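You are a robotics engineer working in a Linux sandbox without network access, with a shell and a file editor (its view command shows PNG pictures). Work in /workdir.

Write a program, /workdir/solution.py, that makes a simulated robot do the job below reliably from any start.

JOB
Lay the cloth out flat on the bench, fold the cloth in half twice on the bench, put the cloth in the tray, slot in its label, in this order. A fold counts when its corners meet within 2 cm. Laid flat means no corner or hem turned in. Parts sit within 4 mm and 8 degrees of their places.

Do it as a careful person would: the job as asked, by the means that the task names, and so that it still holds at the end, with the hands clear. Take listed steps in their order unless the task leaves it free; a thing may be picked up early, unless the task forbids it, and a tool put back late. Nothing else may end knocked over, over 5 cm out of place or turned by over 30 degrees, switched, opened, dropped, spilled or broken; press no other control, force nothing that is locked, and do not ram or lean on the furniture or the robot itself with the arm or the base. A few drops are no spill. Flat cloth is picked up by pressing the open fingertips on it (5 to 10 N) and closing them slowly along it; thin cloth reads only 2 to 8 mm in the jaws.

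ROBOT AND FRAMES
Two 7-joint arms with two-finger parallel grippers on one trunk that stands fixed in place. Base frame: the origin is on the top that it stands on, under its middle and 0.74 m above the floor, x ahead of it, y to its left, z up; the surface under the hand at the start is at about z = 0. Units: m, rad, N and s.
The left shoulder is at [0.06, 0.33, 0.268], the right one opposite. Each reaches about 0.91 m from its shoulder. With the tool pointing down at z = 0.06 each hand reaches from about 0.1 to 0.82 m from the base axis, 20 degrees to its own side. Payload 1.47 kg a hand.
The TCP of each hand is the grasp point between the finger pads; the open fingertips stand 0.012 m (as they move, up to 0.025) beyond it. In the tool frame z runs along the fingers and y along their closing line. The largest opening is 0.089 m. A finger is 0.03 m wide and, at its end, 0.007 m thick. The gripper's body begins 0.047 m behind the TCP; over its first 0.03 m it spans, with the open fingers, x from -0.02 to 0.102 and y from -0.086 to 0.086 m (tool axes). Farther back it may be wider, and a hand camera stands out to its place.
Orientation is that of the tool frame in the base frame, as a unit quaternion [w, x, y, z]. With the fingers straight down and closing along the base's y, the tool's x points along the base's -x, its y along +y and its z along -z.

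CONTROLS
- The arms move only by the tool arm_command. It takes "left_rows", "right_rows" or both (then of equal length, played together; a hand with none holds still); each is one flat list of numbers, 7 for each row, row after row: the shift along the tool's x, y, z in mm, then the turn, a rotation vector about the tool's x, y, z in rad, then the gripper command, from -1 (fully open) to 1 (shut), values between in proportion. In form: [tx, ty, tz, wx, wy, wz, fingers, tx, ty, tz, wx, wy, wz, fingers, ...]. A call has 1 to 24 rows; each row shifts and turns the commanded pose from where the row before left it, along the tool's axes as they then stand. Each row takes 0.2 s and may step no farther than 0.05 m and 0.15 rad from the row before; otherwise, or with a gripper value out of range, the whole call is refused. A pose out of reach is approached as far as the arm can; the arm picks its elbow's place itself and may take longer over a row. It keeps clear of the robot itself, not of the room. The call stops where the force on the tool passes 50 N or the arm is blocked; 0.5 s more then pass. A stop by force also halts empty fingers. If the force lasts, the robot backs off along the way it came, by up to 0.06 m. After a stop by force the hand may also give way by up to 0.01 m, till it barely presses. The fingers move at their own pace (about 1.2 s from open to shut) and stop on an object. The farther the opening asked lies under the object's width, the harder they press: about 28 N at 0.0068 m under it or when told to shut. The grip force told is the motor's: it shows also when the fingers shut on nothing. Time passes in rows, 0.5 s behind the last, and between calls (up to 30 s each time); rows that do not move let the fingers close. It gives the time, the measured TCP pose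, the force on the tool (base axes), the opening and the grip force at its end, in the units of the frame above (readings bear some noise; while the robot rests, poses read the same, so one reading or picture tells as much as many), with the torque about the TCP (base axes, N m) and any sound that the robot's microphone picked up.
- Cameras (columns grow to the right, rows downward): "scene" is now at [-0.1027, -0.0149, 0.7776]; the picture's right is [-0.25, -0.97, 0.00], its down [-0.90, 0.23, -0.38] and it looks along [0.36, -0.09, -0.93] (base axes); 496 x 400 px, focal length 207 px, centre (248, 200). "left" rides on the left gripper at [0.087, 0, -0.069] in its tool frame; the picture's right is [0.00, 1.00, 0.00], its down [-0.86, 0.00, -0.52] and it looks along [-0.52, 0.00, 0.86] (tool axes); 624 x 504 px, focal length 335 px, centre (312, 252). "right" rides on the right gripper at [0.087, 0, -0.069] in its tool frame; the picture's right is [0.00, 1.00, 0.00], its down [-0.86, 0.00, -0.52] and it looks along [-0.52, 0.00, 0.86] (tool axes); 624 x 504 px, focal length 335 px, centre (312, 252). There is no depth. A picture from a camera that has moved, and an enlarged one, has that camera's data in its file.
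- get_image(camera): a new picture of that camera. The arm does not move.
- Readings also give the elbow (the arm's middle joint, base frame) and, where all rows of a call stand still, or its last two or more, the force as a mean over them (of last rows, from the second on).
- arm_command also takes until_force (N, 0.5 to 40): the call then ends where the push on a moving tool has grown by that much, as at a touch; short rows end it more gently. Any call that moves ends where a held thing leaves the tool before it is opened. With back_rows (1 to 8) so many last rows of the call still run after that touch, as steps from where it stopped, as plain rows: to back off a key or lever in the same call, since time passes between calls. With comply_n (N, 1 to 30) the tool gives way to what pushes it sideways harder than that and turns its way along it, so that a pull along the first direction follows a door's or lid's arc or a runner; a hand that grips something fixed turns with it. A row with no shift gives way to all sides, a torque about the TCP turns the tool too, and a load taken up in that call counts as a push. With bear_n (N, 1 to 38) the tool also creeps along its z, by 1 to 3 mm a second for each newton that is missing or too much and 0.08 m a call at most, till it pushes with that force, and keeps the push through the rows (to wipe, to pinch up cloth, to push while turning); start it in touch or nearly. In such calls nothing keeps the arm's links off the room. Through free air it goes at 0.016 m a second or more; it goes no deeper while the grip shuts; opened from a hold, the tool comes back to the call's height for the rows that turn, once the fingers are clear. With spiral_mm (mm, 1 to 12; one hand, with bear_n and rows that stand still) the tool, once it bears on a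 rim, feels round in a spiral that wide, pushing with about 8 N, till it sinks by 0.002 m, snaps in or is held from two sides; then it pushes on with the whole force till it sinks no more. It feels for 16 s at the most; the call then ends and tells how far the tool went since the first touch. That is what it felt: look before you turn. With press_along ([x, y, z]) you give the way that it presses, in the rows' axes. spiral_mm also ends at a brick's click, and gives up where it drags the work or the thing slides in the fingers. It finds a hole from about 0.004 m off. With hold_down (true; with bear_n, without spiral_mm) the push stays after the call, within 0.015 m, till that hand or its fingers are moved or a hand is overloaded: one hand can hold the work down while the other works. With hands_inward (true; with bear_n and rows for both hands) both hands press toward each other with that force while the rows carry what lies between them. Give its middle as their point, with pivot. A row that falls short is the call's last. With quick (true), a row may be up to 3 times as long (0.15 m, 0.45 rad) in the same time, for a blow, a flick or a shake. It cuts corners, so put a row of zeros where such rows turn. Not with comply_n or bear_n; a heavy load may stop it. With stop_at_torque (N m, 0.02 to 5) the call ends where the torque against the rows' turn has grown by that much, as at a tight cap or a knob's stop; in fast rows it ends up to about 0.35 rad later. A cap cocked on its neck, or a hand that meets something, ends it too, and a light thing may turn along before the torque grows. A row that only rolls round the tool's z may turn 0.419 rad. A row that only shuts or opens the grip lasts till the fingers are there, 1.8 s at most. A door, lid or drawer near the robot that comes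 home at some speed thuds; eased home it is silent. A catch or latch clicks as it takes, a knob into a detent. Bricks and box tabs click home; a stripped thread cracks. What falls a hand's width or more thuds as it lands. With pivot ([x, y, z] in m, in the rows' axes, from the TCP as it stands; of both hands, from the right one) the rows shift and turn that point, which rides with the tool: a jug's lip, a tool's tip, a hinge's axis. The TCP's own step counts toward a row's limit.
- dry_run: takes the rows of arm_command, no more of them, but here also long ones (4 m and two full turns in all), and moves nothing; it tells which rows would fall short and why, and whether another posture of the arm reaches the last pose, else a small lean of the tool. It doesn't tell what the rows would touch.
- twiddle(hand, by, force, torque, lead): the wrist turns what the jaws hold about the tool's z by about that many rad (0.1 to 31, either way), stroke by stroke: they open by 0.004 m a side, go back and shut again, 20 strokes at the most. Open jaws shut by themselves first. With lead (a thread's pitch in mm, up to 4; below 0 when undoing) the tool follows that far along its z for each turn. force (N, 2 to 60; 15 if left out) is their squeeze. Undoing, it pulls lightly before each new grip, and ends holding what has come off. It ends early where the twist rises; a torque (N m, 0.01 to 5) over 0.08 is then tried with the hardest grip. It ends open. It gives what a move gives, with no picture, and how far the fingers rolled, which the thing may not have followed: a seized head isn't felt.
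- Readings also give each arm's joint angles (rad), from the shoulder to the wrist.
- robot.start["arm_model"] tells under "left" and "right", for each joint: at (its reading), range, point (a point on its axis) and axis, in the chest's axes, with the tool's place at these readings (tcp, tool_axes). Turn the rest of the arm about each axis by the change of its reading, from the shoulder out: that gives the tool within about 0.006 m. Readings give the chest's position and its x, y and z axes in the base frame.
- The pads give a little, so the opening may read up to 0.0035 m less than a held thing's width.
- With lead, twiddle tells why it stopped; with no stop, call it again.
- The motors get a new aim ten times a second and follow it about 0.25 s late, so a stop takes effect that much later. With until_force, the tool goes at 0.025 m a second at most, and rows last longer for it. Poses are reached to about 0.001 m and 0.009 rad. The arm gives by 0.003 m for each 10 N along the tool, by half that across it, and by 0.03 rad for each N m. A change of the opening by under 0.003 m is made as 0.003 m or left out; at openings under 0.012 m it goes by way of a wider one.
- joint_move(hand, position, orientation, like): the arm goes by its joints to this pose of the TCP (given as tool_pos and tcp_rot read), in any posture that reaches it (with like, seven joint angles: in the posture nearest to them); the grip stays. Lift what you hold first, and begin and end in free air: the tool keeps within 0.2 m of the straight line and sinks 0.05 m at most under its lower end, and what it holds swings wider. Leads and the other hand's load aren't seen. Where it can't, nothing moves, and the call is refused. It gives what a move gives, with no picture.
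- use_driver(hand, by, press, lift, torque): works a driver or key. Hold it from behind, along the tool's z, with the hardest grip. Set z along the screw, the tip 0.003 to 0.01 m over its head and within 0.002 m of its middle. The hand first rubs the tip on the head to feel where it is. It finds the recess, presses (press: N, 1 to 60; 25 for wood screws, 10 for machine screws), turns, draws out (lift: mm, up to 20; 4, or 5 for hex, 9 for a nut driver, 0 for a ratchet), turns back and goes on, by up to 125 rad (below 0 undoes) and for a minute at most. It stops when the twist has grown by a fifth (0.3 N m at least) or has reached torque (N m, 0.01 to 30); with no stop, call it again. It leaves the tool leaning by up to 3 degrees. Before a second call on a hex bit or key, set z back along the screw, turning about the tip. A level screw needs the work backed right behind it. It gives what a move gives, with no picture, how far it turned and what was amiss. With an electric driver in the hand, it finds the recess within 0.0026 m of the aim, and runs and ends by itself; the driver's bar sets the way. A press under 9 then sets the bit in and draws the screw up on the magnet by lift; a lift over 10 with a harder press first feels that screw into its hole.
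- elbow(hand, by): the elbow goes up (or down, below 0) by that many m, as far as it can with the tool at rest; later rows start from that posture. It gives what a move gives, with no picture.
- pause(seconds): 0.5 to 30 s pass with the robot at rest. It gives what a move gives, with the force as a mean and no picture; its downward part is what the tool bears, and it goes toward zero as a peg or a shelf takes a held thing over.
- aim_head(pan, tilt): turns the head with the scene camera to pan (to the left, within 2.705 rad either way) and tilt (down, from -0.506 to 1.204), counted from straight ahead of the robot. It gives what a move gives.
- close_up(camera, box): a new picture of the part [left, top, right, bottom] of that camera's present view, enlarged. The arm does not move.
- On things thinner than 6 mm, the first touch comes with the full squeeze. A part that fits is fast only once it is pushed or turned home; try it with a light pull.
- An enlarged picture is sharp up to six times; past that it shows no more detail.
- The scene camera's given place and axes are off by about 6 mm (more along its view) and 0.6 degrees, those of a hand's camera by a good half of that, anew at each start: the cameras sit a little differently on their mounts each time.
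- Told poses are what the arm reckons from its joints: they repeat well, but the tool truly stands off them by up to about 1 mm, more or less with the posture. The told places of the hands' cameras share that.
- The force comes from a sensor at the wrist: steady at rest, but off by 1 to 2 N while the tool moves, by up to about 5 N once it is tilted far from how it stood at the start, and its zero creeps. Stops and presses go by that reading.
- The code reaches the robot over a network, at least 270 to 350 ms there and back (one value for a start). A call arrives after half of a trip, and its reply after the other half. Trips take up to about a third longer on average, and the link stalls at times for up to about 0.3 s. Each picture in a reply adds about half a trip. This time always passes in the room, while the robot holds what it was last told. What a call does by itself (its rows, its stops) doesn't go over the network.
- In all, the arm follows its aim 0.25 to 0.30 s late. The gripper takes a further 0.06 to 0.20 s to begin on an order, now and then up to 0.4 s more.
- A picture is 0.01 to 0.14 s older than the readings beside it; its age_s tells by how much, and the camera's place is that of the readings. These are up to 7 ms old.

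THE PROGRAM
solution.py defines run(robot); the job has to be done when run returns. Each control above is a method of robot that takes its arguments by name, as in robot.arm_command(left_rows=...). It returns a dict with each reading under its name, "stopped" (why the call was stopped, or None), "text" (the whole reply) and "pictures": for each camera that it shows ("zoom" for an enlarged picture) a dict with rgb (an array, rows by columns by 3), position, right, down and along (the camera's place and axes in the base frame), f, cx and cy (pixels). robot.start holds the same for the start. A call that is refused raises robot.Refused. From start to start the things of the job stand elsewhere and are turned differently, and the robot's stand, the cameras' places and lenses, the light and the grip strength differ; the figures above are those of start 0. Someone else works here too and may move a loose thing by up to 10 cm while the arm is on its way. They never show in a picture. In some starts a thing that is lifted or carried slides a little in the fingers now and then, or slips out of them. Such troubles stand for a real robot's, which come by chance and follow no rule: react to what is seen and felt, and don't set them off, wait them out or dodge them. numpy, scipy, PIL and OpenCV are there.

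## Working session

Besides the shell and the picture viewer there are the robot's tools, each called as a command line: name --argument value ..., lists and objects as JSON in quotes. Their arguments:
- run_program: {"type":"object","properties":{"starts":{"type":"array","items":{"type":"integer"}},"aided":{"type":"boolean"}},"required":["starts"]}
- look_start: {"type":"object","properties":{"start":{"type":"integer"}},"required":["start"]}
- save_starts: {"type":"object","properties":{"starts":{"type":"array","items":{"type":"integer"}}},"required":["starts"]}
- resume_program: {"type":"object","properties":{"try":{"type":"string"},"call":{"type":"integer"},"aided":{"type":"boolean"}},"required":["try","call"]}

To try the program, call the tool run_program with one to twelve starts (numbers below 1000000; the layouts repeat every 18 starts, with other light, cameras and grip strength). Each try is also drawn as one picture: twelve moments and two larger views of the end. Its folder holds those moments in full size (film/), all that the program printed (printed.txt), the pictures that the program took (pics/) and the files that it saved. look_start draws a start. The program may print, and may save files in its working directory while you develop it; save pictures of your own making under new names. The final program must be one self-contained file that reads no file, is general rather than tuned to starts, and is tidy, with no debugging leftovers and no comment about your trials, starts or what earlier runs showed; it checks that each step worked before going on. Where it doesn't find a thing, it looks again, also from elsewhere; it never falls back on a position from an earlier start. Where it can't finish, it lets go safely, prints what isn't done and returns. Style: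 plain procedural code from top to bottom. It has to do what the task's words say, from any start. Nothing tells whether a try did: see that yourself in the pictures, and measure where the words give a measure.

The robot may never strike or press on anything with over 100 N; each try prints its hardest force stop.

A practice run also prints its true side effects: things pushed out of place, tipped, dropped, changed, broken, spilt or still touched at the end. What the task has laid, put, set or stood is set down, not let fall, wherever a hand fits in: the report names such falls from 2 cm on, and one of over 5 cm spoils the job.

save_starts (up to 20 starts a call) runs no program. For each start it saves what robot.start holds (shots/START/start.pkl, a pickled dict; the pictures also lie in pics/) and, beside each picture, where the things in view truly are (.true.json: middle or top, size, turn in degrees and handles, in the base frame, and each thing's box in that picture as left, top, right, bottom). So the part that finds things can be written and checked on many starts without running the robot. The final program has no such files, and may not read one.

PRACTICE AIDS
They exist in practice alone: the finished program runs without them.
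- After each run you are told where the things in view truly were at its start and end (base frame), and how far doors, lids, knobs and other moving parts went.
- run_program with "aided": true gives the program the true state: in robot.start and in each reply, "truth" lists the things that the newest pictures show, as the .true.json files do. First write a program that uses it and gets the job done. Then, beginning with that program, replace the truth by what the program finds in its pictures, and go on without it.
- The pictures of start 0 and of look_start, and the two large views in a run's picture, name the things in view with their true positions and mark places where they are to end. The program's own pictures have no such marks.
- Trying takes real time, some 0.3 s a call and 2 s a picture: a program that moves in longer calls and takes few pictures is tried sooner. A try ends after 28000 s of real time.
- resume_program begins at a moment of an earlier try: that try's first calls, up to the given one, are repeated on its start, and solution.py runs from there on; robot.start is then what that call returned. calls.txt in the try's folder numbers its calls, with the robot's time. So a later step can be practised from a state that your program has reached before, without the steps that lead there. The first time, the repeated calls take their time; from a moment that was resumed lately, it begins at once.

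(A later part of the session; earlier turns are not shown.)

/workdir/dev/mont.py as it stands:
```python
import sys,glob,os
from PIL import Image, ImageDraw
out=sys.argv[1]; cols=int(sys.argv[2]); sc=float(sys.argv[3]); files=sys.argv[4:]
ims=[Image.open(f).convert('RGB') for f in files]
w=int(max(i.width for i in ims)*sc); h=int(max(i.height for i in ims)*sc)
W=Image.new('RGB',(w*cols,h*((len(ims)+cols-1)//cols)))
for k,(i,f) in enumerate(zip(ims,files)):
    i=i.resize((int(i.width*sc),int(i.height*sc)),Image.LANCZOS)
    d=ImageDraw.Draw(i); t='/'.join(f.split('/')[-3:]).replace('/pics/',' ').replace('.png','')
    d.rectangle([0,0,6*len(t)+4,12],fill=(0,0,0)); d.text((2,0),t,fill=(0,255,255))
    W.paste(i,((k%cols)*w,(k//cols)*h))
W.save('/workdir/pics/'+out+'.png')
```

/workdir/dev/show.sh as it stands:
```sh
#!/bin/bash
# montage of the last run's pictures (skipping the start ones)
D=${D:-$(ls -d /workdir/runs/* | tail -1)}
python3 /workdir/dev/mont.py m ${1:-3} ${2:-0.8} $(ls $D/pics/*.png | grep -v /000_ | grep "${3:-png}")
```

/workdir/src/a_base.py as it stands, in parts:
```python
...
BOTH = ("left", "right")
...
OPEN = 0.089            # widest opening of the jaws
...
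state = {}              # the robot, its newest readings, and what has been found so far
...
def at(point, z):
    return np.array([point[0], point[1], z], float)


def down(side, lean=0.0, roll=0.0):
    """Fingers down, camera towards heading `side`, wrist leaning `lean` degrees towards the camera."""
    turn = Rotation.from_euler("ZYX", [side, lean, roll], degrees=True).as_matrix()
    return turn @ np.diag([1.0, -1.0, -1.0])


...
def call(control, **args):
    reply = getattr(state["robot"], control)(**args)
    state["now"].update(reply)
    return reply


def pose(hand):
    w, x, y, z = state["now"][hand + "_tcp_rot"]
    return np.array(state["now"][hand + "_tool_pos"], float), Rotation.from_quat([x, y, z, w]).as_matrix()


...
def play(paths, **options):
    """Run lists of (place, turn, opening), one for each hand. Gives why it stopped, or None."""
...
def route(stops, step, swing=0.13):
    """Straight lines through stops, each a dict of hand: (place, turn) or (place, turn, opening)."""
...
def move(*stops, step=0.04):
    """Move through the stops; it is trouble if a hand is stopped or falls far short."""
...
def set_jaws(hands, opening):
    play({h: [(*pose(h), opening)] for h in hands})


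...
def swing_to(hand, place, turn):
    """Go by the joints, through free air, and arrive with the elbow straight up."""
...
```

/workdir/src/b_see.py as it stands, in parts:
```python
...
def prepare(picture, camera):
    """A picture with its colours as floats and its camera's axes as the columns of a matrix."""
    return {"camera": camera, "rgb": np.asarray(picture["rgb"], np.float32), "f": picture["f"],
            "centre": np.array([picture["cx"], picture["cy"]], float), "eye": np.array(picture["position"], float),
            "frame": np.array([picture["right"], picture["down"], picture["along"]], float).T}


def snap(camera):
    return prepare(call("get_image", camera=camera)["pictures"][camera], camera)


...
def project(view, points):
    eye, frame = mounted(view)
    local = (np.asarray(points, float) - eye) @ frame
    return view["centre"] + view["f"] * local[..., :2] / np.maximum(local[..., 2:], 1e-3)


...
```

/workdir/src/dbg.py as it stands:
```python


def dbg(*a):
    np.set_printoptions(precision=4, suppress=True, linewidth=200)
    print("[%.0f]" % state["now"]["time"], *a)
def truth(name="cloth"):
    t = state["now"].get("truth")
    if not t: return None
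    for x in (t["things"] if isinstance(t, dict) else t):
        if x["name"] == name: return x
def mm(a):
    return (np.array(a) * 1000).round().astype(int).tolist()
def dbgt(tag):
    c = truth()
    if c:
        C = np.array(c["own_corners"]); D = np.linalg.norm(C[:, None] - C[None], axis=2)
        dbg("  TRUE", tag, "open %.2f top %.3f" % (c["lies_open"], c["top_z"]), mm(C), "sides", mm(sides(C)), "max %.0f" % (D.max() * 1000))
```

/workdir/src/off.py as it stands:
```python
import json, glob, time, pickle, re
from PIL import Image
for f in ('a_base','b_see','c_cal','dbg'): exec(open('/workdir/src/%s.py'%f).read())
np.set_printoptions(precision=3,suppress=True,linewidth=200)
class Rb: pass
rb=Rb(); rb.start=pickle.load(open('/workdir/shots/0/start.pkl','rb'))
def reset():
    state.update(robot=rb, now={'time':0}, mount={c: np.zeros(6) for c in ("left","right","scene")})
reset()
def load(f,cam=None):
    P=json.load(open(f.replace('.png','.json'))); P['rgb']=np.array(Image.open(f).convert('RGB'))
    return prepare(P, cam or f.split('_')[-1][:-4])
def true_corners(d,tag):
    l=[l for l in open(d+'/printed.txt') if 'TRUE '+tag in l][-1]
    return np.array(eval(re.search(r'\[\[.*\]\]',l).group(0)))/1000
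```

```bash
cd /workdir; python3 dev/mont.py m 6 0.45 $(for i in $(seq 0 17); do echo shots/$i/pics/000_left.png; done); python3 - <<'E'
import pickle,json,numpy as np
for i in range(18):
    s=pickle.load(open(f'/workdir/shots/{i}/start.pkl','rb'))
    T={}
    for c in ('left','right','scene'):
        t=json.load(open(f'/workdir/shots/{i}/pics/000_{c}.true.json'))
        for x in (t['things'] if isinstance(t,dict) else t): T[x['name']]=x
    print(i,s['left_tool_pos'],s['right_tool_pos'],[ (k,T[k].get('top',T[k].get('middle')),T[k].get('turn')) for k in ('tray','label card') if k in T])
E
```

```text
0 [0.3858, -0.0683, 0.3564] [0.3904, -0.4211, 0.3447] [('tray', None, None), ('label card', None, None)]
1 [0.4616, -0.0304, 0.3465] [0.3756, -0.5293, 0.326] [('tray', None, None), ('label card', None, None)]
2 [0.3886, -0.0455, 0.3243] [0.3899, -0.5086, 0.2921] [('tray', None, None), ('label card', None, None)]
3 [0.4128, 0.3055, 0.2692] [0.4468, -0.1194, 0.2513] [('tray', None, None), ('label card', None, None)]
4 [0.4916, -0.0021, 0.31] [0.3537, -0.4141, 0.3247] [('tray', None, None), ('label card', None, None)]
5 [0.4617, -0.0308, 0.3285] [0.4198, -0.4844, 0.2523] [('tray', None, None), ('label card', None, None)]
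6 [0.3848, -0.0734, 0.3338] [0.4331, -0.4726, 0.2549] [('tray', None, None), ('label card', None, None)]
7 [0.4621, -0.0174, 0.3028] [0.4149, -0.4877, 0.3229] [('tray', None, None), ('label card', None, None)]
8 [0.462, -0.0255, 0.2773] [0.3994, -0.5011, 0.3011] [('tray', None, None), ('label card', None, None)]
9 [0.3898, -0.0392, 0.2958] [0.3573, -0.3967, 0.3158] [('tray', None, None), ('label card', None, None)]
10 [0.3863, -0.0638, 0.3309] [0.3199, -0.4208, 0.2565] [('tray', None, None), ('label card', None, None)]
11 [0.3851, -0.0702, 0.3329] [0.4374, -0.4527, 0.3223] [('tray', None, None), ('label card', None, None)]
12 [0.4545, -0.0875, 0.2912] [0.4278, -0.4765, 0.2874] [('tray', None, None), ('label card', None, None)]
13 [0.4614, -0.0378, 0.2275] [0.3796, -0.394, 0.3327] [('tray', None, None), ('label card', None, None)]
14 [0.4619, -0.0149, 0.2671] [0.3878, -0.4548, 0.3428] [('tray', None, None), ('label card', None, None)]
15 [0.389, -0.0445, 0.3344] [0.3495, -0.4547, 0.2709] [('tray', None, None), ('label card', None, None)]
16 [0.3859, -0.0647, 0.2853] [0.4027, -0.4948, 0.2707] [('tray', None, None), ('label card', None, None)]
17 [0.4597, -0.0542, 0.2486] [0.3998, -0.5013, 0.2967] [('tray', None, None), ('label card', None, None)]
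```

View /workdir/pics/m.png

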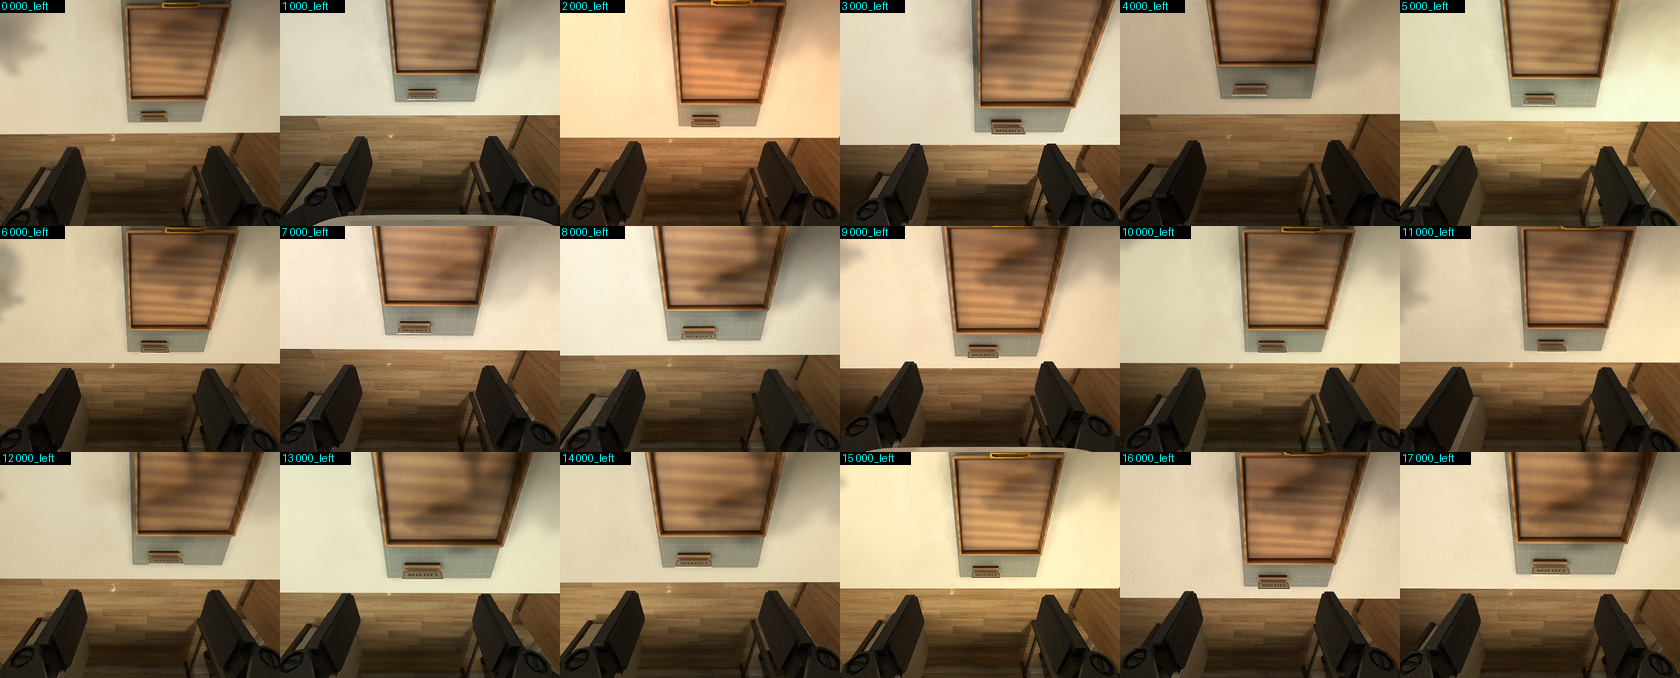

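```bash
cd /workdir/src; cat > t_lab1.py <<'E'


def begin(robot):
    state.update(robot=robot, now=dict(robot.start), opening={h: robot.start[h + "_grip_width"] for h in BOTH},
                 mount={camera: np.zeros(6) for camera in ("left", "right", "scene")})

def zoom(hand, view, point, w):
    u, v = project(view, point); h = w * 0.6
    u = np.clip(u, w / 2 + 1, 623 - w / 2); v = np.clip(v, h / 2 + 1, 503 - h / 2)
    return prepare(call("close_up", camera=hand, box=[int(u - w / 2), int(v - h / 2), int(u + w / 2), int(v + h / 2)])["pictures"]["zoom"], hand)

def run(robot):
    begin(robot)
    H = np.array([0.270, 0.01, 0.06]); K = np.array([0.55, -0.03, 0.04])
    swing_to("left", np.array([0.46, 0.01, 0.25]), down(0))
    v = snap("left")
    for p, R, t in [([0.27, 0.01, 0.13], down(0), H), ([0.33, 0.01, 0.11], down(0), H), ([0.30, 0.01, 0.13], down(0, 25), H),
                 ([0.275, 0.02, 0.12], down(90), H), ([0.275, 0.07, 0.12], down(90), H), ([0.25, 0.01, 0.12], down(90), H),
                 ([0.55, -0.02, 0.12], down(90), K), ([0.57, -0.03, 0.11], down(0), K)]:
        move({"left": (np.array(p), R)})
        dbg(state["now"]["left_joint angles"])
        v = snap("left"); zoom("left", v, t, 220)
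    swing_to("left", np.array([0.50, -0.03, 0.12]), down(180))
    v = snap("left"); zoom("left", v, K, 220)
    move({"left": (np.array([0.27, 0.01, 0.12]), down(180))})
    v = snap("left"); zoom("left", v, H, 220)
    dbg(state["now"]["truth"])
E
cat a_base.py b_see.py dbg.py t_lab1.py > ../solution.py
```

```text
(no output)
```

run_program --starts '[0]' --aided true

```text
start 0: the program ran to its end; ended at 40 s after 32 calls; force stops 0; side effects: none; picture: runs/030_start0/film.png
truly, at the start (base frame, m): cloth middle [0.198, -0.669, 0.006], its own corners [[0.308, -0.799, 0.003], [0.356, -0.597, 0.005], [0.068, -0.557, 0.001], [0.05, -0.694, 0.001]], 60% lying open; bench top [0.225, -0.22, 0.0], turned 90.0 degrees; tray top [0.38, 0.01, 0.014], turned 90.0 degrees; label card middle [0.55, -0.03, 0.035], turned 90.0 degrees; tray middle [0.38, 0.01, 0.037], turned 90.0 degrees; fabric project board middle [0.42, 0.01, 0.012], turned 90.0 degrees
truly, at the end (base frame, m): cloth middle [0.198, -0.669, 0.006], its own corners [[0.308, -0.799, 0.003], [0.356, -0.597, 0.005], [0.068, -0.557, 0.001], [0.05, -0.694, 0.001]], 60% lying open; bench top [0.225, -0.22, 0.0], turned 90.0 degrees; tray top [0.38, 0.01, 0.014], turned 90.0 degrees; label card middle [0.55, -0.03, 0.035], turned 90.0 degrees; tray middle [0.38, 0.01, 0.037], turned 90.0 degrees; fabric project board middle [0.42, 0.01, 0.012], turned 90.0 degrees
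[4] swing left [0.46 0.01 0.25] [0.684, 0.133, -0.009, 1.815, 0.0, 1.199, 0.679] None
[7] [0.819, -0.147, 0.171, 2.51, 0.035, 0.771, 0.958]
[9] [0.752, 0.01, 0.115, 2.402, 0.0, 0.724, 0.869]
[13] [0.679, 0.141, 0.091, 2.159, 0.309, 1.185, 0.604]
[18] [0.686, -0.145, 0.284, 2.532, 0.054, 0.745, 2.499]
[20] [0.658, -0.276, 0.227, 2.658, 0.091, 0.757, 2.382]
[22] [0.698, -0.157, 0.339, 2.543, 0.077, 0.756, 2.552]
[26] [0.532, 0.546, 0.108, 1.609, -0.065, 0.988, 2.225]
[30] [0.342, 0.667, 0.358, 1.489, -0.255, 1.03, 0.766]
[36] swing left [ 0.5  -0.03  0.12] [0.653, 0.44, 0.037, 1.777, -0.019, 0.925, -2.443] None
[39] [{'name': 'cloth', 'centre': [0.198, -0.669, 0.006], 'corners': [[0.356, -0.597, 0.005], [0.068, -0.557, 0.001], [0.05, -0.694, 0.001], [0.308, -0.799, 0.003]], 'top_z': 0.03, 'own_corners': [[0.308, -0.799, 0.003], [0.356, -0.597, 0.005], [0.068, -0.557, 0.001], [0.05, -0.694, 0.001]], 'lies_open': 0.6}, {'name': 'bench', 'top': [0.225, -0.22, 0.0], 'size': [1.28, 0.81], 'yaw': 90.0}, {'name': 'tray', 'top': [0.38, 0.01, 0.014], 'size': [0.208, 0.208], 'yaw': 90.0}, {'name': 'label card', 'centre': [0.55, -0.03, 0.035], 'size': [0.082, 0.053, 0.002], 'yaw': 90.0, 'tilt': 90, 'foot_top_z': [0.009, 0.062]}, {'name': 'tray', 'centre': [0.38, 0.01, 0.037], 'size': [0.224, 0.225, 0.056], 'yaw': 90.0, 'tilt': 0, 'foot_top_z': [0.009, 0.065]}, {'name': 'fabric project board', 'centre': [0.42, 0.01, 0.012], 'size': [0.245, 0.33, 0.023], 'yaw': 90.0, 'tilt': 0, 'foot_top_z': [0.0, 0.023]}]
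```

```bash
cd /workdir; ls runs/030_start0/pics/*.png; python3 dev/mont.py m 3 0.9 $(ls runs/030_start0/pics/*zoom*.png)
```

```text
runs/030_start0/pics/000_left.png
runs/030_start0/pics/000_right.png
runs/030_start0/pics/000_scene.png
runs/030_start0/pics/002_left.png
runs/030_start0/pics/005_left.png
runs/030_start0/pics/006_zoom.png
runs/030_start0/pics/008_left.png
runs/030_start0/pics/009_zoom.png
runs/030_start0/pics/012_left.png
runs/030_start0/pics/013_zoom.png
runs/030_start0/pics/016_left.png
runs/030_start0/pics/017_zoom.png
runs/030_start0/pics/019_left.png
runs/030_start0/pics/020_zoom.png
runs/030_start0/pics/022_left.png
runs/030_start0/pics/023_zoom.png
runs/030_start0/pics/026_left.png
runs/030_start0/pics/027_zoom.png
runs/030_start0/pics/030_left.png
runs/030_start0/pics/031_zoom.png
runs/030_start0/pics/034_left.png
runs/030_start0/pics/035_zoom.png
runs/030_start0/pics/037_left.png
runs/030_start0/pics/038_zoom.png
```

View /workdir/pics/m.png

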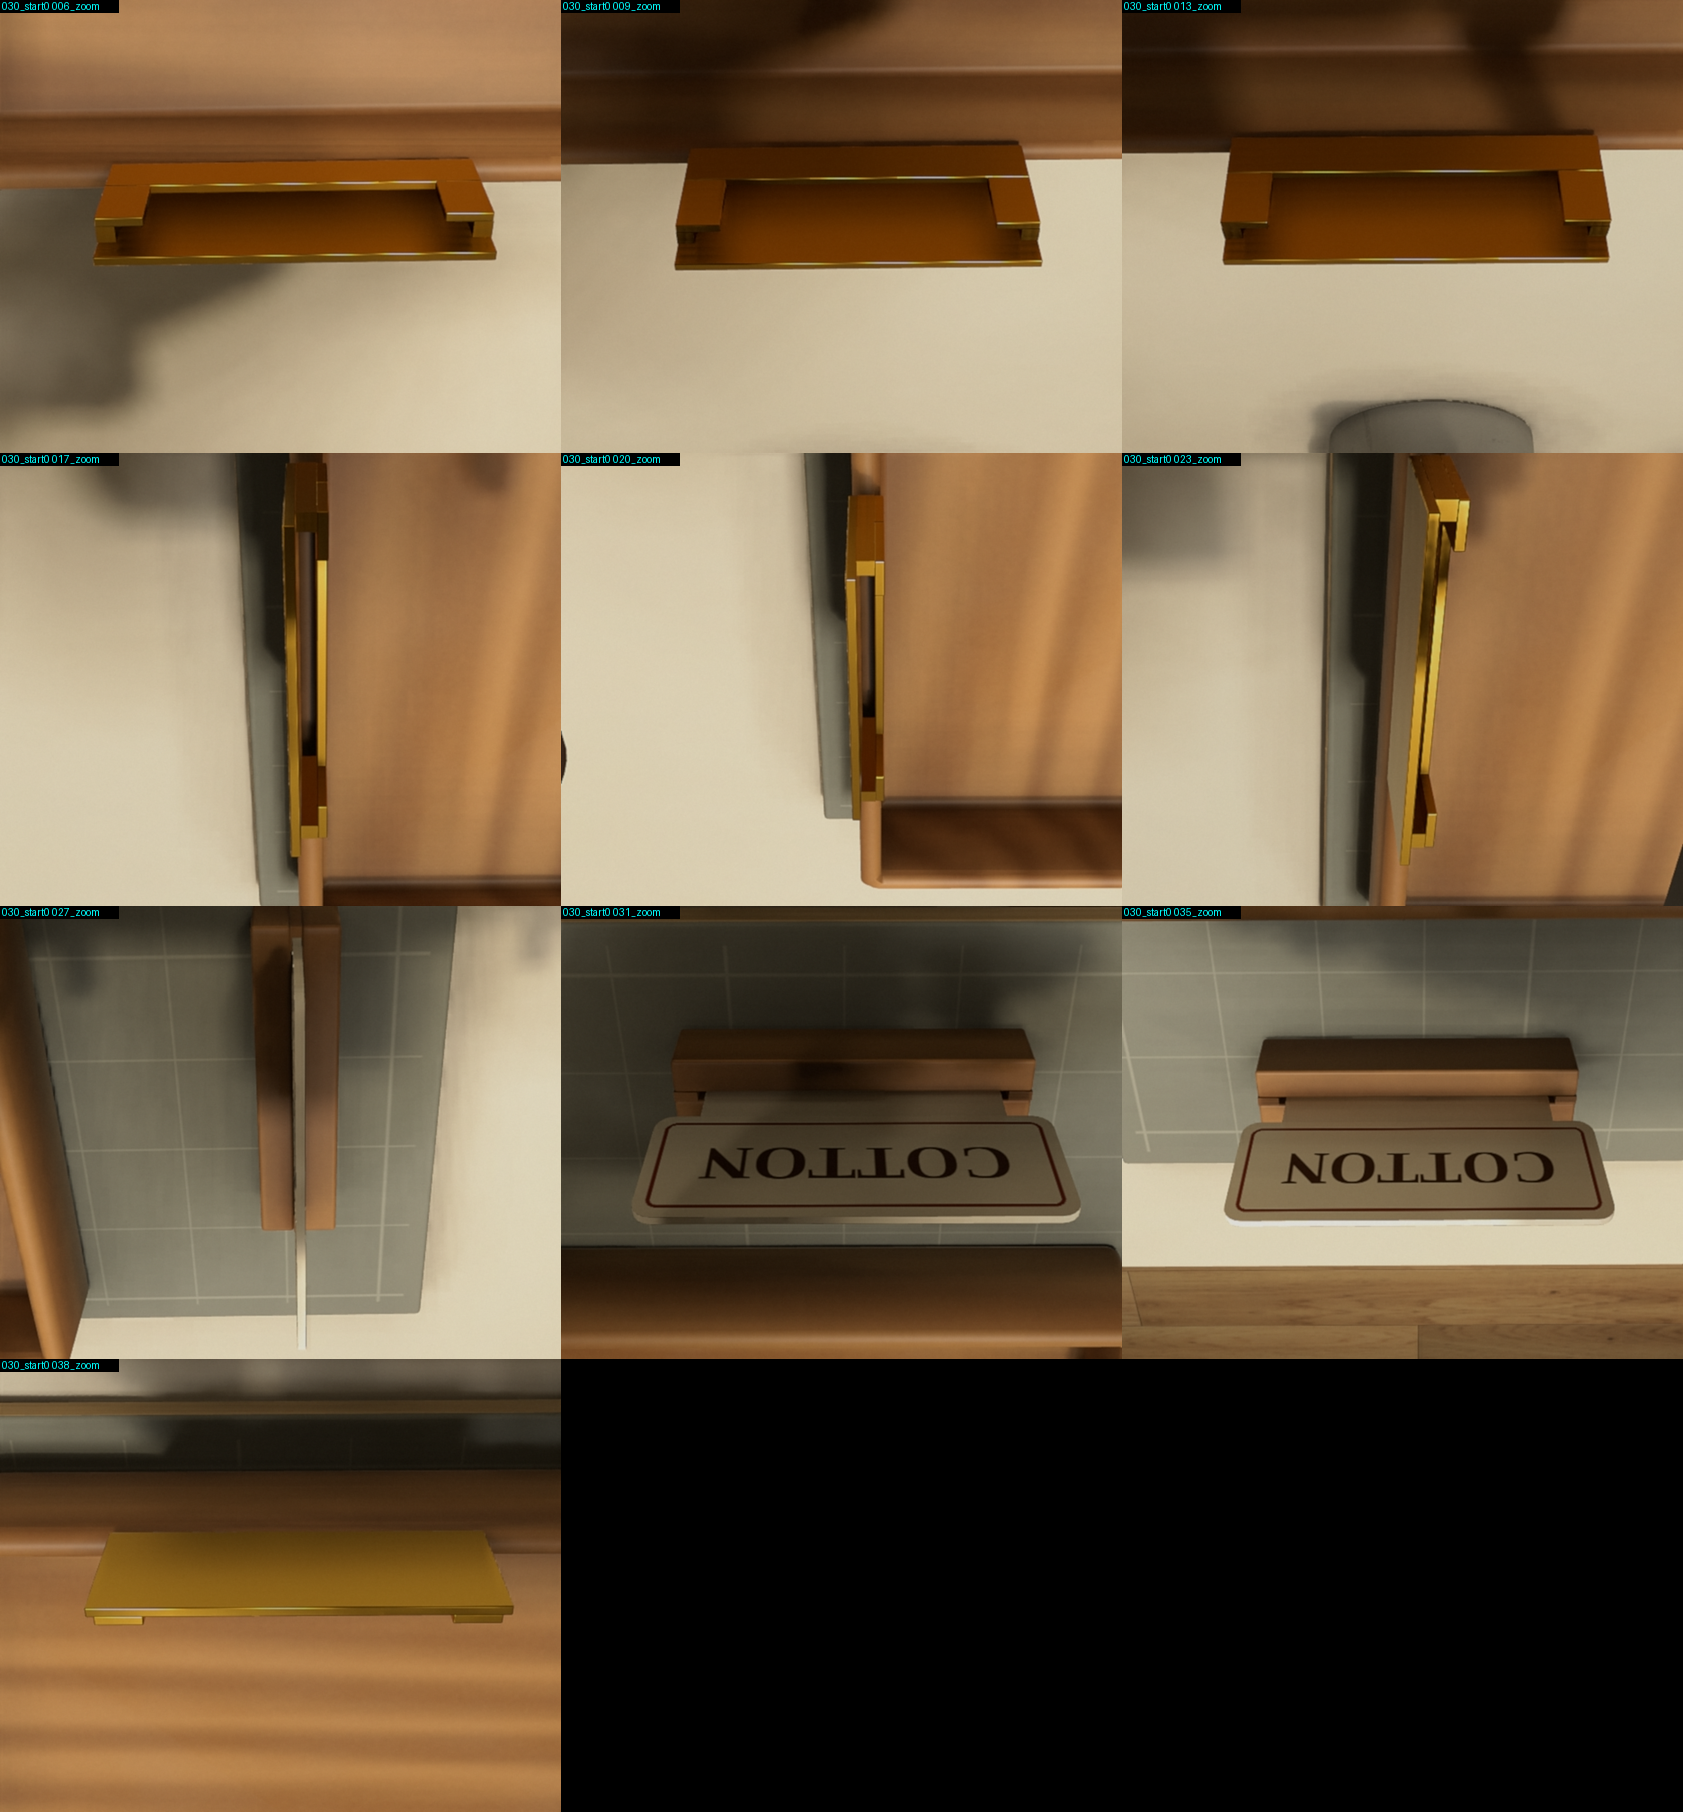

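```bash
cd /workdir/src; cat > /workdir/dev/tri.py <<'E'
exec(open('/workdir/src/off.py').read())
D='/workdir/runs/030_start0/pics/'
names=['006','009','013','017','020','023','027','031','035','038']
V={n:load(D+n+'_zoom.png','left') for n in names}
def px(n,p):
    k=names.index(n); return (np.array(p)-[561*(k%3),453*(k//3)])/0.9
P={
'bo+':{'006':(94,265),'009':(675,270),'013':(1223,265),'017':(283,527),'020':(846,580),'023':(1429,514),'038':(513,1605)},
'bo-':{'006':(496,259),'009':(1042,265),'013':(1609,262),'017':(291,856),'020':(853,819),'023':(1401,864),'038':(85,1609)},
'bi+':{'017':(295,527),'020':(856,580),'023':(1439,514),'038':(513,1613),'006':(94,258)},
'bi-':{'017':(300,856),'020':(861,819),'023':(1409,864),'038':(85,1616),'006':(496,252)},
'lo+':{'006':(95,219),'009':(676,226),'013':(1221,222),'017':(328,513),'020':(883,562),'023':(1469,501),'038':(503,1622)},
'le+':{'006':(142,218),'009':(721,226),'013':(1267,222),'017':(328,561),'023':(1466,551),'038':(455,1622)},
'sp+':{'017':(316,531),'020':(875,575),'023':(1457,521),'006':(116,226)},
'sp-':{'017':(318,826),'023':(1426,834),'006':(473,221)},
'bar+':{'006':(150,185),'009':(726,180),'013':(1272,172)},
'bot+':{'006':(111,165),'009':(689,149),'013':(1232,138)},
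'bot-':{'006':(473,158),'009':(1019,143),'013':(1594,132)},
'tong+':{'031':(706,1092),'035':(1549,1096)},
'tong-':{'031':(1002,1092),'035':(1286,1097)},
'sh+':{'031':(692,1117),'035':(1558,1121)},
'sh-':{'031':(1012,1117),'035':(1278,1121)},
}
keys=list(P)
def res(x):
    state['mount']['left']=x[:6]
    X=x[6:].reshape(-1,3); r=[]
    for k,p in zip(keys,X):
        for n,q in P[k].items(): r+=list(project(V[n],p)-px(n,q))
    return np.r_[r,x[:6]/0.004]
x0=np.r_[np.zeros(6),np.ravel([[0.55,-0.03,0.03] if k[:2] in('to','sh') else [0.27,0.01,0.06] for k in keys])]
s=least_squares(res,x0,loss='soft_l1',x_scale=0.001)
print(s.x[:6]*1000,np.abs(s.fun).max(),s.fun.std())
for k,p in zip(keys,s.x[6:].reshape(-1,3)): print(k,(p*1000).round(1))
E
python3 /workdir/dev/tri.py; cd /workdir;  python3 dev/mont.py m 3 0.8 runs/030_start0/pics/{002,005,016,019,026,030}_left.png
```

```text
[-2.417 -3.591  4.258 -4.015 -1.169  8.655] 3.0660977407439987 0.8963772522548763
bo+ [268.3  47.1  63.4]
bo- [268.4 -26.5  63.4]
bi+ [269.9  47.2  63.6]
bi- [270.  -26.4  63.4]
lo+ [275.3  47.1  58.5]
le+ [275.5  38.4  58.5]
sp+ [273.5  43.7  58.4]
sp- [273.7 -22.6  59. ]
bar+ [275.5  38.3  46.6]
bot+ [275.2  47.4  37.5]
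bot- [275.1 -26.3  36.6]
tong+ [551.    2.8  20.5]
tong- [550.8 -61.9  20.5]
sh+ [551.1   4.2  29.6]
sh- [550.6 -62.6  29.4]
```

View /workdir/pics/m.png

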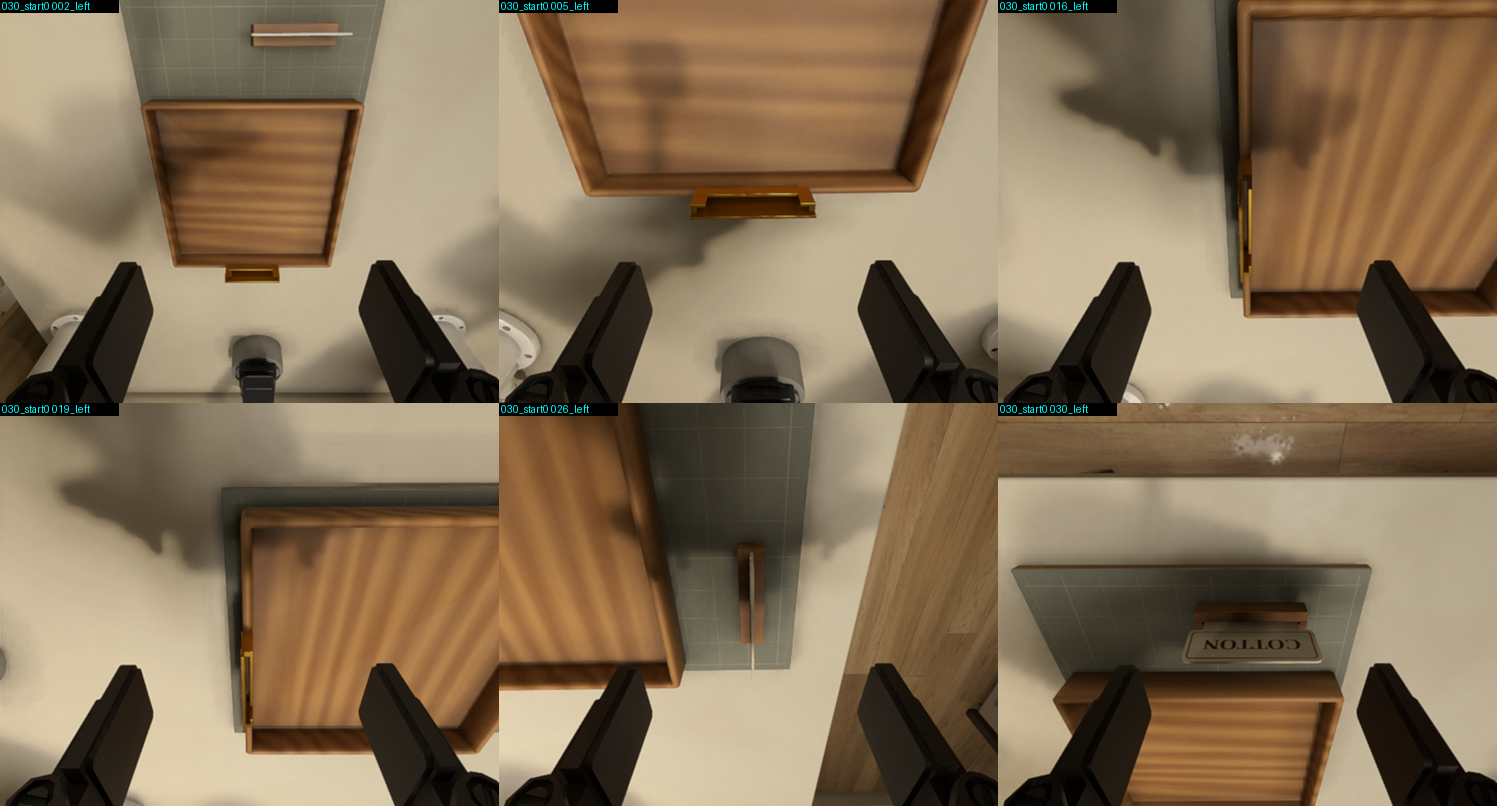

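```bash
cd /workdir/src; cat >> dbg.py <<'E'
def dzoom(hand, view, point, w):
    u, v = project(view, point); h = w * 0.7
    H, W = view["rgb"].shape[:2]
    u = np.clip(u, w / 2 + 1, W - 1 - w / 2); v = np.clip(v, h / 2 + 1, H - 1 - h / 2)
    return prepare(call("close_up", camera=hand, box=[int(u - w / 2), int(v - h / 2), int(u + w / 2), int(v + h / 2)])["pictures"]["zoom"], hand)
def dhand(tag, hands=BOTH):
    n = state["now"]
    for h in hands: dbg("  ", tag, h, n[h + "_tool_pos"], "F", n[h + "_wrist_force"], "w", n[h + "_grip_width"], "q", n[h + "_joint angles"])
E
cat > t_begin.py <<'E'


def begin(robot):
    state.update(robot=robot, now=dict(robot.start), opening={h: robot.start[h + "_grip_width"] for h in BOTH},
                 mount={camera: np.zeros(6) for camera in ("left", "right", "scene")})
E
cat > t_lab2.py <<'E'

def run(robot):
    begin(robot)
    H = np.array([0.272, 0.01]); K = np.array([0.55, -0.03]); R = down(-90); h = "left"
    swing_to(h, at(K, 0.16), R)
    move({h: (at(K, 0.11), R, 0.03)}); v = snap(h)
    move({h: (at(K, 0.067), R)}, step=0.015)
    set_jaws([h], 0); dhand("shut", [h])
    v = snap(h); dbg(truth("label card"))
    move({h: (at(K, 0.13), R)}, step=0.012); dhand("up", [h])
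    move({h: (at(H, 0.14), R)}); v = snap(h); dbg(truth("label card"))
    for off in [(0, 0), (0, 0.0015), (0, 0.003), (0.0015, 0), (-0.0015, 0), (0, -0.0015), (0.001,0.001)]:
        move({h: (at(H + off, 0.128), R)}, step=0.01)
        if off == (0, 0): v = snap(h); dzoom(h, v, at(H, 0.07), 260)
        s = play(route([{h: (at(H + off, 0.092), R)}], 0.002), until_force=4)
        dhand(str(off), [h]); 
        v = snap(h); dbg(truth("label card"), truth("tray"))
        move({h: (at(pose(h)[0], 0.128), R)}, step=0.01)
    for off in [(0.002, 0.002), (-0.002, -0.002)]:
        move({h: (at(H + off, 0.128), R)}, step=0.01)
        s = play(route([{h: (at(H + off, 0.092), R)}], 0.002), until_force=3)
        dhand(str(off), [h])
        for k in range(2):
            play({h: [(*pose(h), 0)] * 3}, bear_n=8, spiral_mm=4); dbg(state["now"]["text"][:600]); dhand("spiral", [h])
            if pose(h)[0][2] < 0.1: break
        v = snap(h); dbg(truth("label card"), truth("tray"))
        if off[0] > 0: move({h: (at(pose(h)[0], 0.128), R)}, step=0.01)
    set_jaws([h], 0.03)
    move({h: (at(pose(h)[0], 0.15), R)}, step=0.01)
    move({h: (at(H + [0.05, 0], 0.12), down(0), OPEN)})
    v = snap(h); dzoom(h, v, at(H, 0.07), 260); dbg(truth("label card"), truth("tray"))
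E
cat a_base.py b_see.py dbg.py t_begin.py t_lab2.py > ../solution.py
```

```text
(no output)
```

run_program --starts '[0]' --aided true

```text
start 0: the program ran to its end; ended at 86 s after 53 calls; force stops 0; side effects: none; picture: runs/031_start0/film.png
truly, at the start (base frame, m): cloth middle [0.198, -0.669, 0.006], its own corners [[0.308, -0.799, 0.003], [0.356, -0.597, 0.005], [0.068, -0.557, 0.001], [0.05, -0.694, 0.001]], 60% lying open; bench top [0.225, -0.22, 0.0], turned 90.0 degrees; tray top [0.38, 0.01, 0.014], turned 90.0 degrees; label card middle [0.55, -0.03, 0.035], turned 90.0 degrees; tray middle [0.38, 0.01, 0.037], turned 90.0 degrees; fabric project board middle [0.42, 0.01, 0.012], turned 90.0 degrees
truly, at the end (base frame, m): cloth middle [0.198, -0.669, 0.006], its own corners [[0.308, -0.799, 0.003], [0.356, -0.597, 0.005], [0.068, -0.557, 0.001], [0.05, -0.694, 0.001]], 60% lying open; bench top [0.225, -0.22, 0.0], turned 90.0 degrees; tray top [0.381, 0.01, 0.014], turned 90.0 degrees; label card middle [0.272, 0.012, 0.065], turned 90.0 degrees; tray middle [0.381, 0.01, 0.037], turned 90.0 degrees; fabric project board middle [0.42, 0.01, 0.012], turned 90.0 degrees
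gain, or is held from two sides; the commanded pose is now the measured one
[64] time: 63.9
left_tool_pos: [0.2777, 0.0121, 0.0816]
left_tcp_rot: [-0.004, -0.705, 0.709, 0.001]
left_wrist_force: [0.2, -0.3, 1.1]
left_mean force: [-0.8, 0.14, 4.99]
left_moment: [0.04, -0.05, 0.0]
left_grip_width: 0.0017
left_finger_force: 23.9
left_joint angles: [0.745, -0.019, 0.222, 2.538, 0.021, 0.621, -0.628]
left_elbow: [0.0858, 0.29, 0.562]
right_tool_pos: [0.3904, -0.4211, 0.3447]
right_tcp_rot: [0.0, 0.001, 1.0, 0.0]
right_wrist_force: [0.0, 0.1, 0.1]
right_mean force: [0.05, -0.04, 0.03]
right_moment: [-0.01, 0.0, 0.0]
right_grip_width: 0.0888
right_finger_force: 0.1
right_joint an
[64]    spiral left [0.2777, 0.0121, 0.0816] F [0.2, -0.3, 1.1] w 0.0017 q [0.745, -0.019, 0.222, 2.538, 0.021, 0.621, -0.628]
[64] {'name': 'label card', 'centre': [0.278, 0.012, 0.048], 'size': [0.082, 0.053, 0.002], 'yaw': 90.0, 'tilt': 90, 'foot_top_z': [0.021, 0.074]} {'name': 'tray', 'top': [0.38, 0.01, 0.014], 'size': [0.208, 0.208], 'yaw': 90.0}
[69]    (-0.002, -0.002) left [0.2704, 0.008, 0.1204] F [-0.5, -0.5, 0.5] w 0.0017 q [0.754, -0.12, 0.239, 2.51, 0.038, 0.745, -0.609]
[77] STOP stopped in row 3 (left hand): it sank and bears again, or is held from two sides; the commanded pose is now the measured one
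[77] time: 77.4
left_tool_pos: [0.2723, 0.0122, 0.0992]
left_tcp_rot: [-0.001, -0.706, 0.708, 0.005]
left_wrist_force: [-0.5, 0.2, 1.2]
left_mean force: [-0.84, 0.26, 6.51]
left_moment: [0.01, -0.06, 0.0]
left_grip_width: 0.0017
left_finger_force: 23.7
left_joint angles: [0.744, -0.07, 0.239, 2.527, 0.031, 0.691, -0.614]
left_elbow: [0.074, 0.3001, 0.5637]
right_tool_pos: [0.3904, -0.4211, 0.3447]
right_tcp_rot: [0.0, 0.001, 1.0, 0.0]
right_wrist_force: [0.0, -0.1, -0.1]
right_mean force: [0.01, -0.05, -0.03]
right_moment: [0.01, -0.01, 0.0]
right_grip_width: 0.0888
right_finger_force: 0.1
right_jo
[77]    spiral left [0.2723, 0.0122, 0.0992] F [-0.5, 0.2, 1.2] w 0.0017 q [0.744, -0.07, 0.239, 2.527, 0.031, 0.691, -0.614]
[77] {'name': 'label card', 'centre': [0.272, 0.012, 0.065], 'size': [0.082, 0.053, 0.002], 'yaw': 90.0, 'tilt': 91, 'foot_top_z': [0.039, 0.092]} {'name': 'tray', 'top': [0.381, 0.01, 0.014], 'size': [0.208, 0.208], 'yaw': 90.0}
[85] {'name': 'label card', 'centre': [0.272, 0.012, 0.065], 'size': [0.082, 0.053, 0.002], 'yaw': 90.0, 'tilt': 90, 'foot_top_z': [0.039, 0.092]} {'name': 'tray', 'top': [0.381, 0.01, 0.014], 'size': [0.208, 0.208], 'yaw': 90.0}
```

```bash
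cd /workdir; grep -v "^left_\|^right_" runs/031_start0/printed.txt | cut -c1-260; bash dev/show.sh 4 0.65
```

```text
[2] swing left [ 0.55 -0.03  0.16] [0.627, 0.527, 0.007, 1.52, -0.005, 1.096, -0.934] None
[8]    shut left [0.5499, -0.0299, 0.0667] F [0.0, -0.1, -0.3] w 0.0017 q [0.618, 0.646, 0.019, 1.613, -0.014, 0.885, -0.935]
[8] {'name': 'label card', 'centre': [0.55, -0.03, 0.035], 'size': [0.082, 0.053, 0.002], 'yaw': 90.0, 'tilt': 90, 'foot_top_z': [0.009, 0.062]}
[11]    up left [0.5503, -0.0298, 0.1298] F [-0.4, 0.0, 0.0] w 0.0017 q [0.611, 0.562, 0.028, 1.552, -0.014, 1.035, -0.929]
[13] {'name': 'label card', 'centre': [0.272, 0.01, 0.105], 'size': [0.082, 0.053, 0.002], 'yaw': 90.0, 'tilt': 90, 'foot_top_z': [0.078, 0.131]}
[18]    (0, 0) left [0.2724, 0.0093, 0.1203] F [-0.2, 0.2, 0.6] w 0.0017 q [0.778, -0.117, 0.206, 2.506, 0.035, 0.75, -0.609]
[18] {'name': 'label card', 'centre': [0.272, 0.009, 0.086], 'size': [0.082, 0.053, 0.002], 'yaw': 90.0, 'tilt': 90, 'foot_top_z': [0.06, 0.113]} {'name': 'tray', 'top': [0.38, 0.01, 0.014], 'size': [0.208, 0.208], 'yaw': 90.0}
[25]    (0, 0.0015) left [0.2716, 0.0115, 0.0993] F [-0.4, -0.3, 0.6] w 0.0017 q [0.775, -0.073, 0.211, 2.536, 0.024, 0.679, -0.602]
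[25] {'name': 'label card', 'centre': [0.272, 0.011, 0.065], 'size': [0.082, 0.053, 0.002], 'yaw': 90.0, 'tilt': 90, 'foot_top_z': [0.039, 0.092]} {'name': 'tray', 'top': [0.38, 0.01, 0.014], 'size': [0.208, 0.208], 'yaw': 90.0}
[30]    (0, 0.003) left [0.2723, 0.0122, 0.1203] F [-0.3, -0.2, 0.7] w 0.0017 q [0.771, -0.126, 0.211, 2.515, 0.038, 0.75, -0.614]
[30] {'name': 'label card', 'centre': [0.272, 0.012, 0.086], 'size': [0.082, 0.053, 0.002], 'yaw': 90.0, 'tilt': 90, 'foot_top_z': [0.06, 0.113]} {'name': 'tray', 'top': [0.38, 0.01, 0.014], 'size': [0.208, 0.208], 'yaw': 90.0}
[35]    (0.0015, 0) left [0.2736, 0.0094, 0.1203] F [-0.2, 0.2, 0.6] w 0.0017 q [0.77, -0.115, 0.213, 2.505, 0.035, 0.75, -0.613]
[35] {'name': 'label card', 'centre': [0.273, 0.009, 0.086], 'size': [0.082, 0.053, 0.002], 'yaw': 90.0, 'tilt': 90, 'foot_top_z': [0.06, 0.113]} {'name': 'tray', 'top': [0.38, 0.01, 0.014], 'size': [0.208, 0.208], 'yaw': 90.0}
[42]    (-0.0015, 0) left [0.2709, 0.0099, 0.0993] F [-0.1, 0.2, 0.4] w 0.0017 q [0.768, -0.072, 0.222, 2.532, 0.024, 0.681, -0.599]
[42] {'name': 'label card', 'centre': [0.271, 0.01, 0.065], 'size': [0.082, 0.053, 0.002], 'yaw': 90.0, 'tilt': 90, 'foot_top_z': [0.039, 0.092]} {'name': 'tray', 'top': [0.38, 0.01, 0.014], 'size': [0.208, 0.208], 'yaw': 90.0}
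[47]    (0, -0.0015) left [0.2719, 0.0088, 0.1205] F [-0.2, -0.3, 0.5] w 0.0017 q [0.766, -0.115, 0.222, 2.505, 0.037, 0.75, -0.618]
[47] {'name': 'label card', 'centre': [0.272, 0.009, 0.086], 'size': [0.082, 0.053, 0.002], 'yaw': 90.0, 'tilt': 90, 'foot_top_z': [0.06, 0.113]} {'name': 'tray', 'top': [0.38, 0.01, 0.014], 'size': [0.208, 0.208], 'yaw': 90.0}
[51]    (0.001, 0.001) left [0.2734, 0.0111, 0.1203] F [-0.5, 0.1, 0.8] w 0.0017 q [0.763, -0.12, 0.22, 2.51, 0.038, 0.75, -0.616]
[51] {'name': 'label card', 'centre': [0.273, 0.011, 0.086], 'size': [0.082, 0.053, 0.002], 'yaw': 90.0, 'tilt': 90, 'foot_top_z': [0.06, 0.113]} {'name': 'tray', 'top': [0.38, 0.01, 0.014], 'size': [0.208, 0.208], 'yaw': 90.0}
[56]    (0.002, 0.002) left [0.2743, 0.0122, 0.1204] F [-0.2, -0.2, 0.4] w 0.0017 q [0.759, -0.12, 0.218, 2.512, 0.038, 0.75, -0.62]
[64] STOP stopped in row 3 (left hand): it sank and bears again, or is held from two sides; the commanded pose is now the measured one
[64] time: 63.9
[64]    spiral left [0.2777, 0.0121, 0.0816] F [0.2, -0.3, 1.1] w 0.0017 q [0.745, -0.019, 0.222, 2.538, 0.021, 0.621, -0.628]
[64] {'name': 'label card', 'centre': [0.278, 0.012, 0.048], 'size': [0.082, 0.053, 0.002], 'yaw': 90.0, 'tilt': 90, 'foot_top_z': [0.021, 0.074]} {'name': 'tray', 'top': [0.38, 0.01, 0.014], 'size': [0.208, 0.208], 'yaw': 90.0}
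[69]    (-0.002, -0.002) left [0.2704, 0.008, 0.1204] F [-0.5, -0.5, 0.5] w 0.0017 q [0.754, -0.12, 0.239, 2.51, 0.038, 0.745, -0.609]
[77] STOP stopped in row 3 (left hand): it sank and bears again, or is held from two sides; the commanded pose is now the measured one
[77] time: 77.4
[77]    spiral left [0.2723, 0.0122, 0.0992] F [-0.5, 0.2, 1.2] w 0.0017 q [0.744, -0.07, 0.239, 2.527, 0.031, 0.691, -0.614]
[77] {'name': 'label card', 'centre': [0.272, 0.012, 0.065], 'size': [0.082, 0.053, 0.002], 'yaw': 90.0, 'tilt': 91, 'foot_top_z': [0.039, 0.092]} {'name': 'tray', 'top': [0.381, 0.01, 0.014], 'size': [0.208, 0.208], 'yaw': 90.0}
[85] {'name': 'label card', 'centre': [0.272, 0.012, 0.065], 'size': [0.082, 0.053, 0.002], 'yaw': 90.0, 'tilt': 90, 'foot_top_z': [0.039, 0.092]} {'name': 'tray', 'top': [0.381, 0.01, 0.014], 'size': [0.208, 0.208], 'yaw': 90.0}
```

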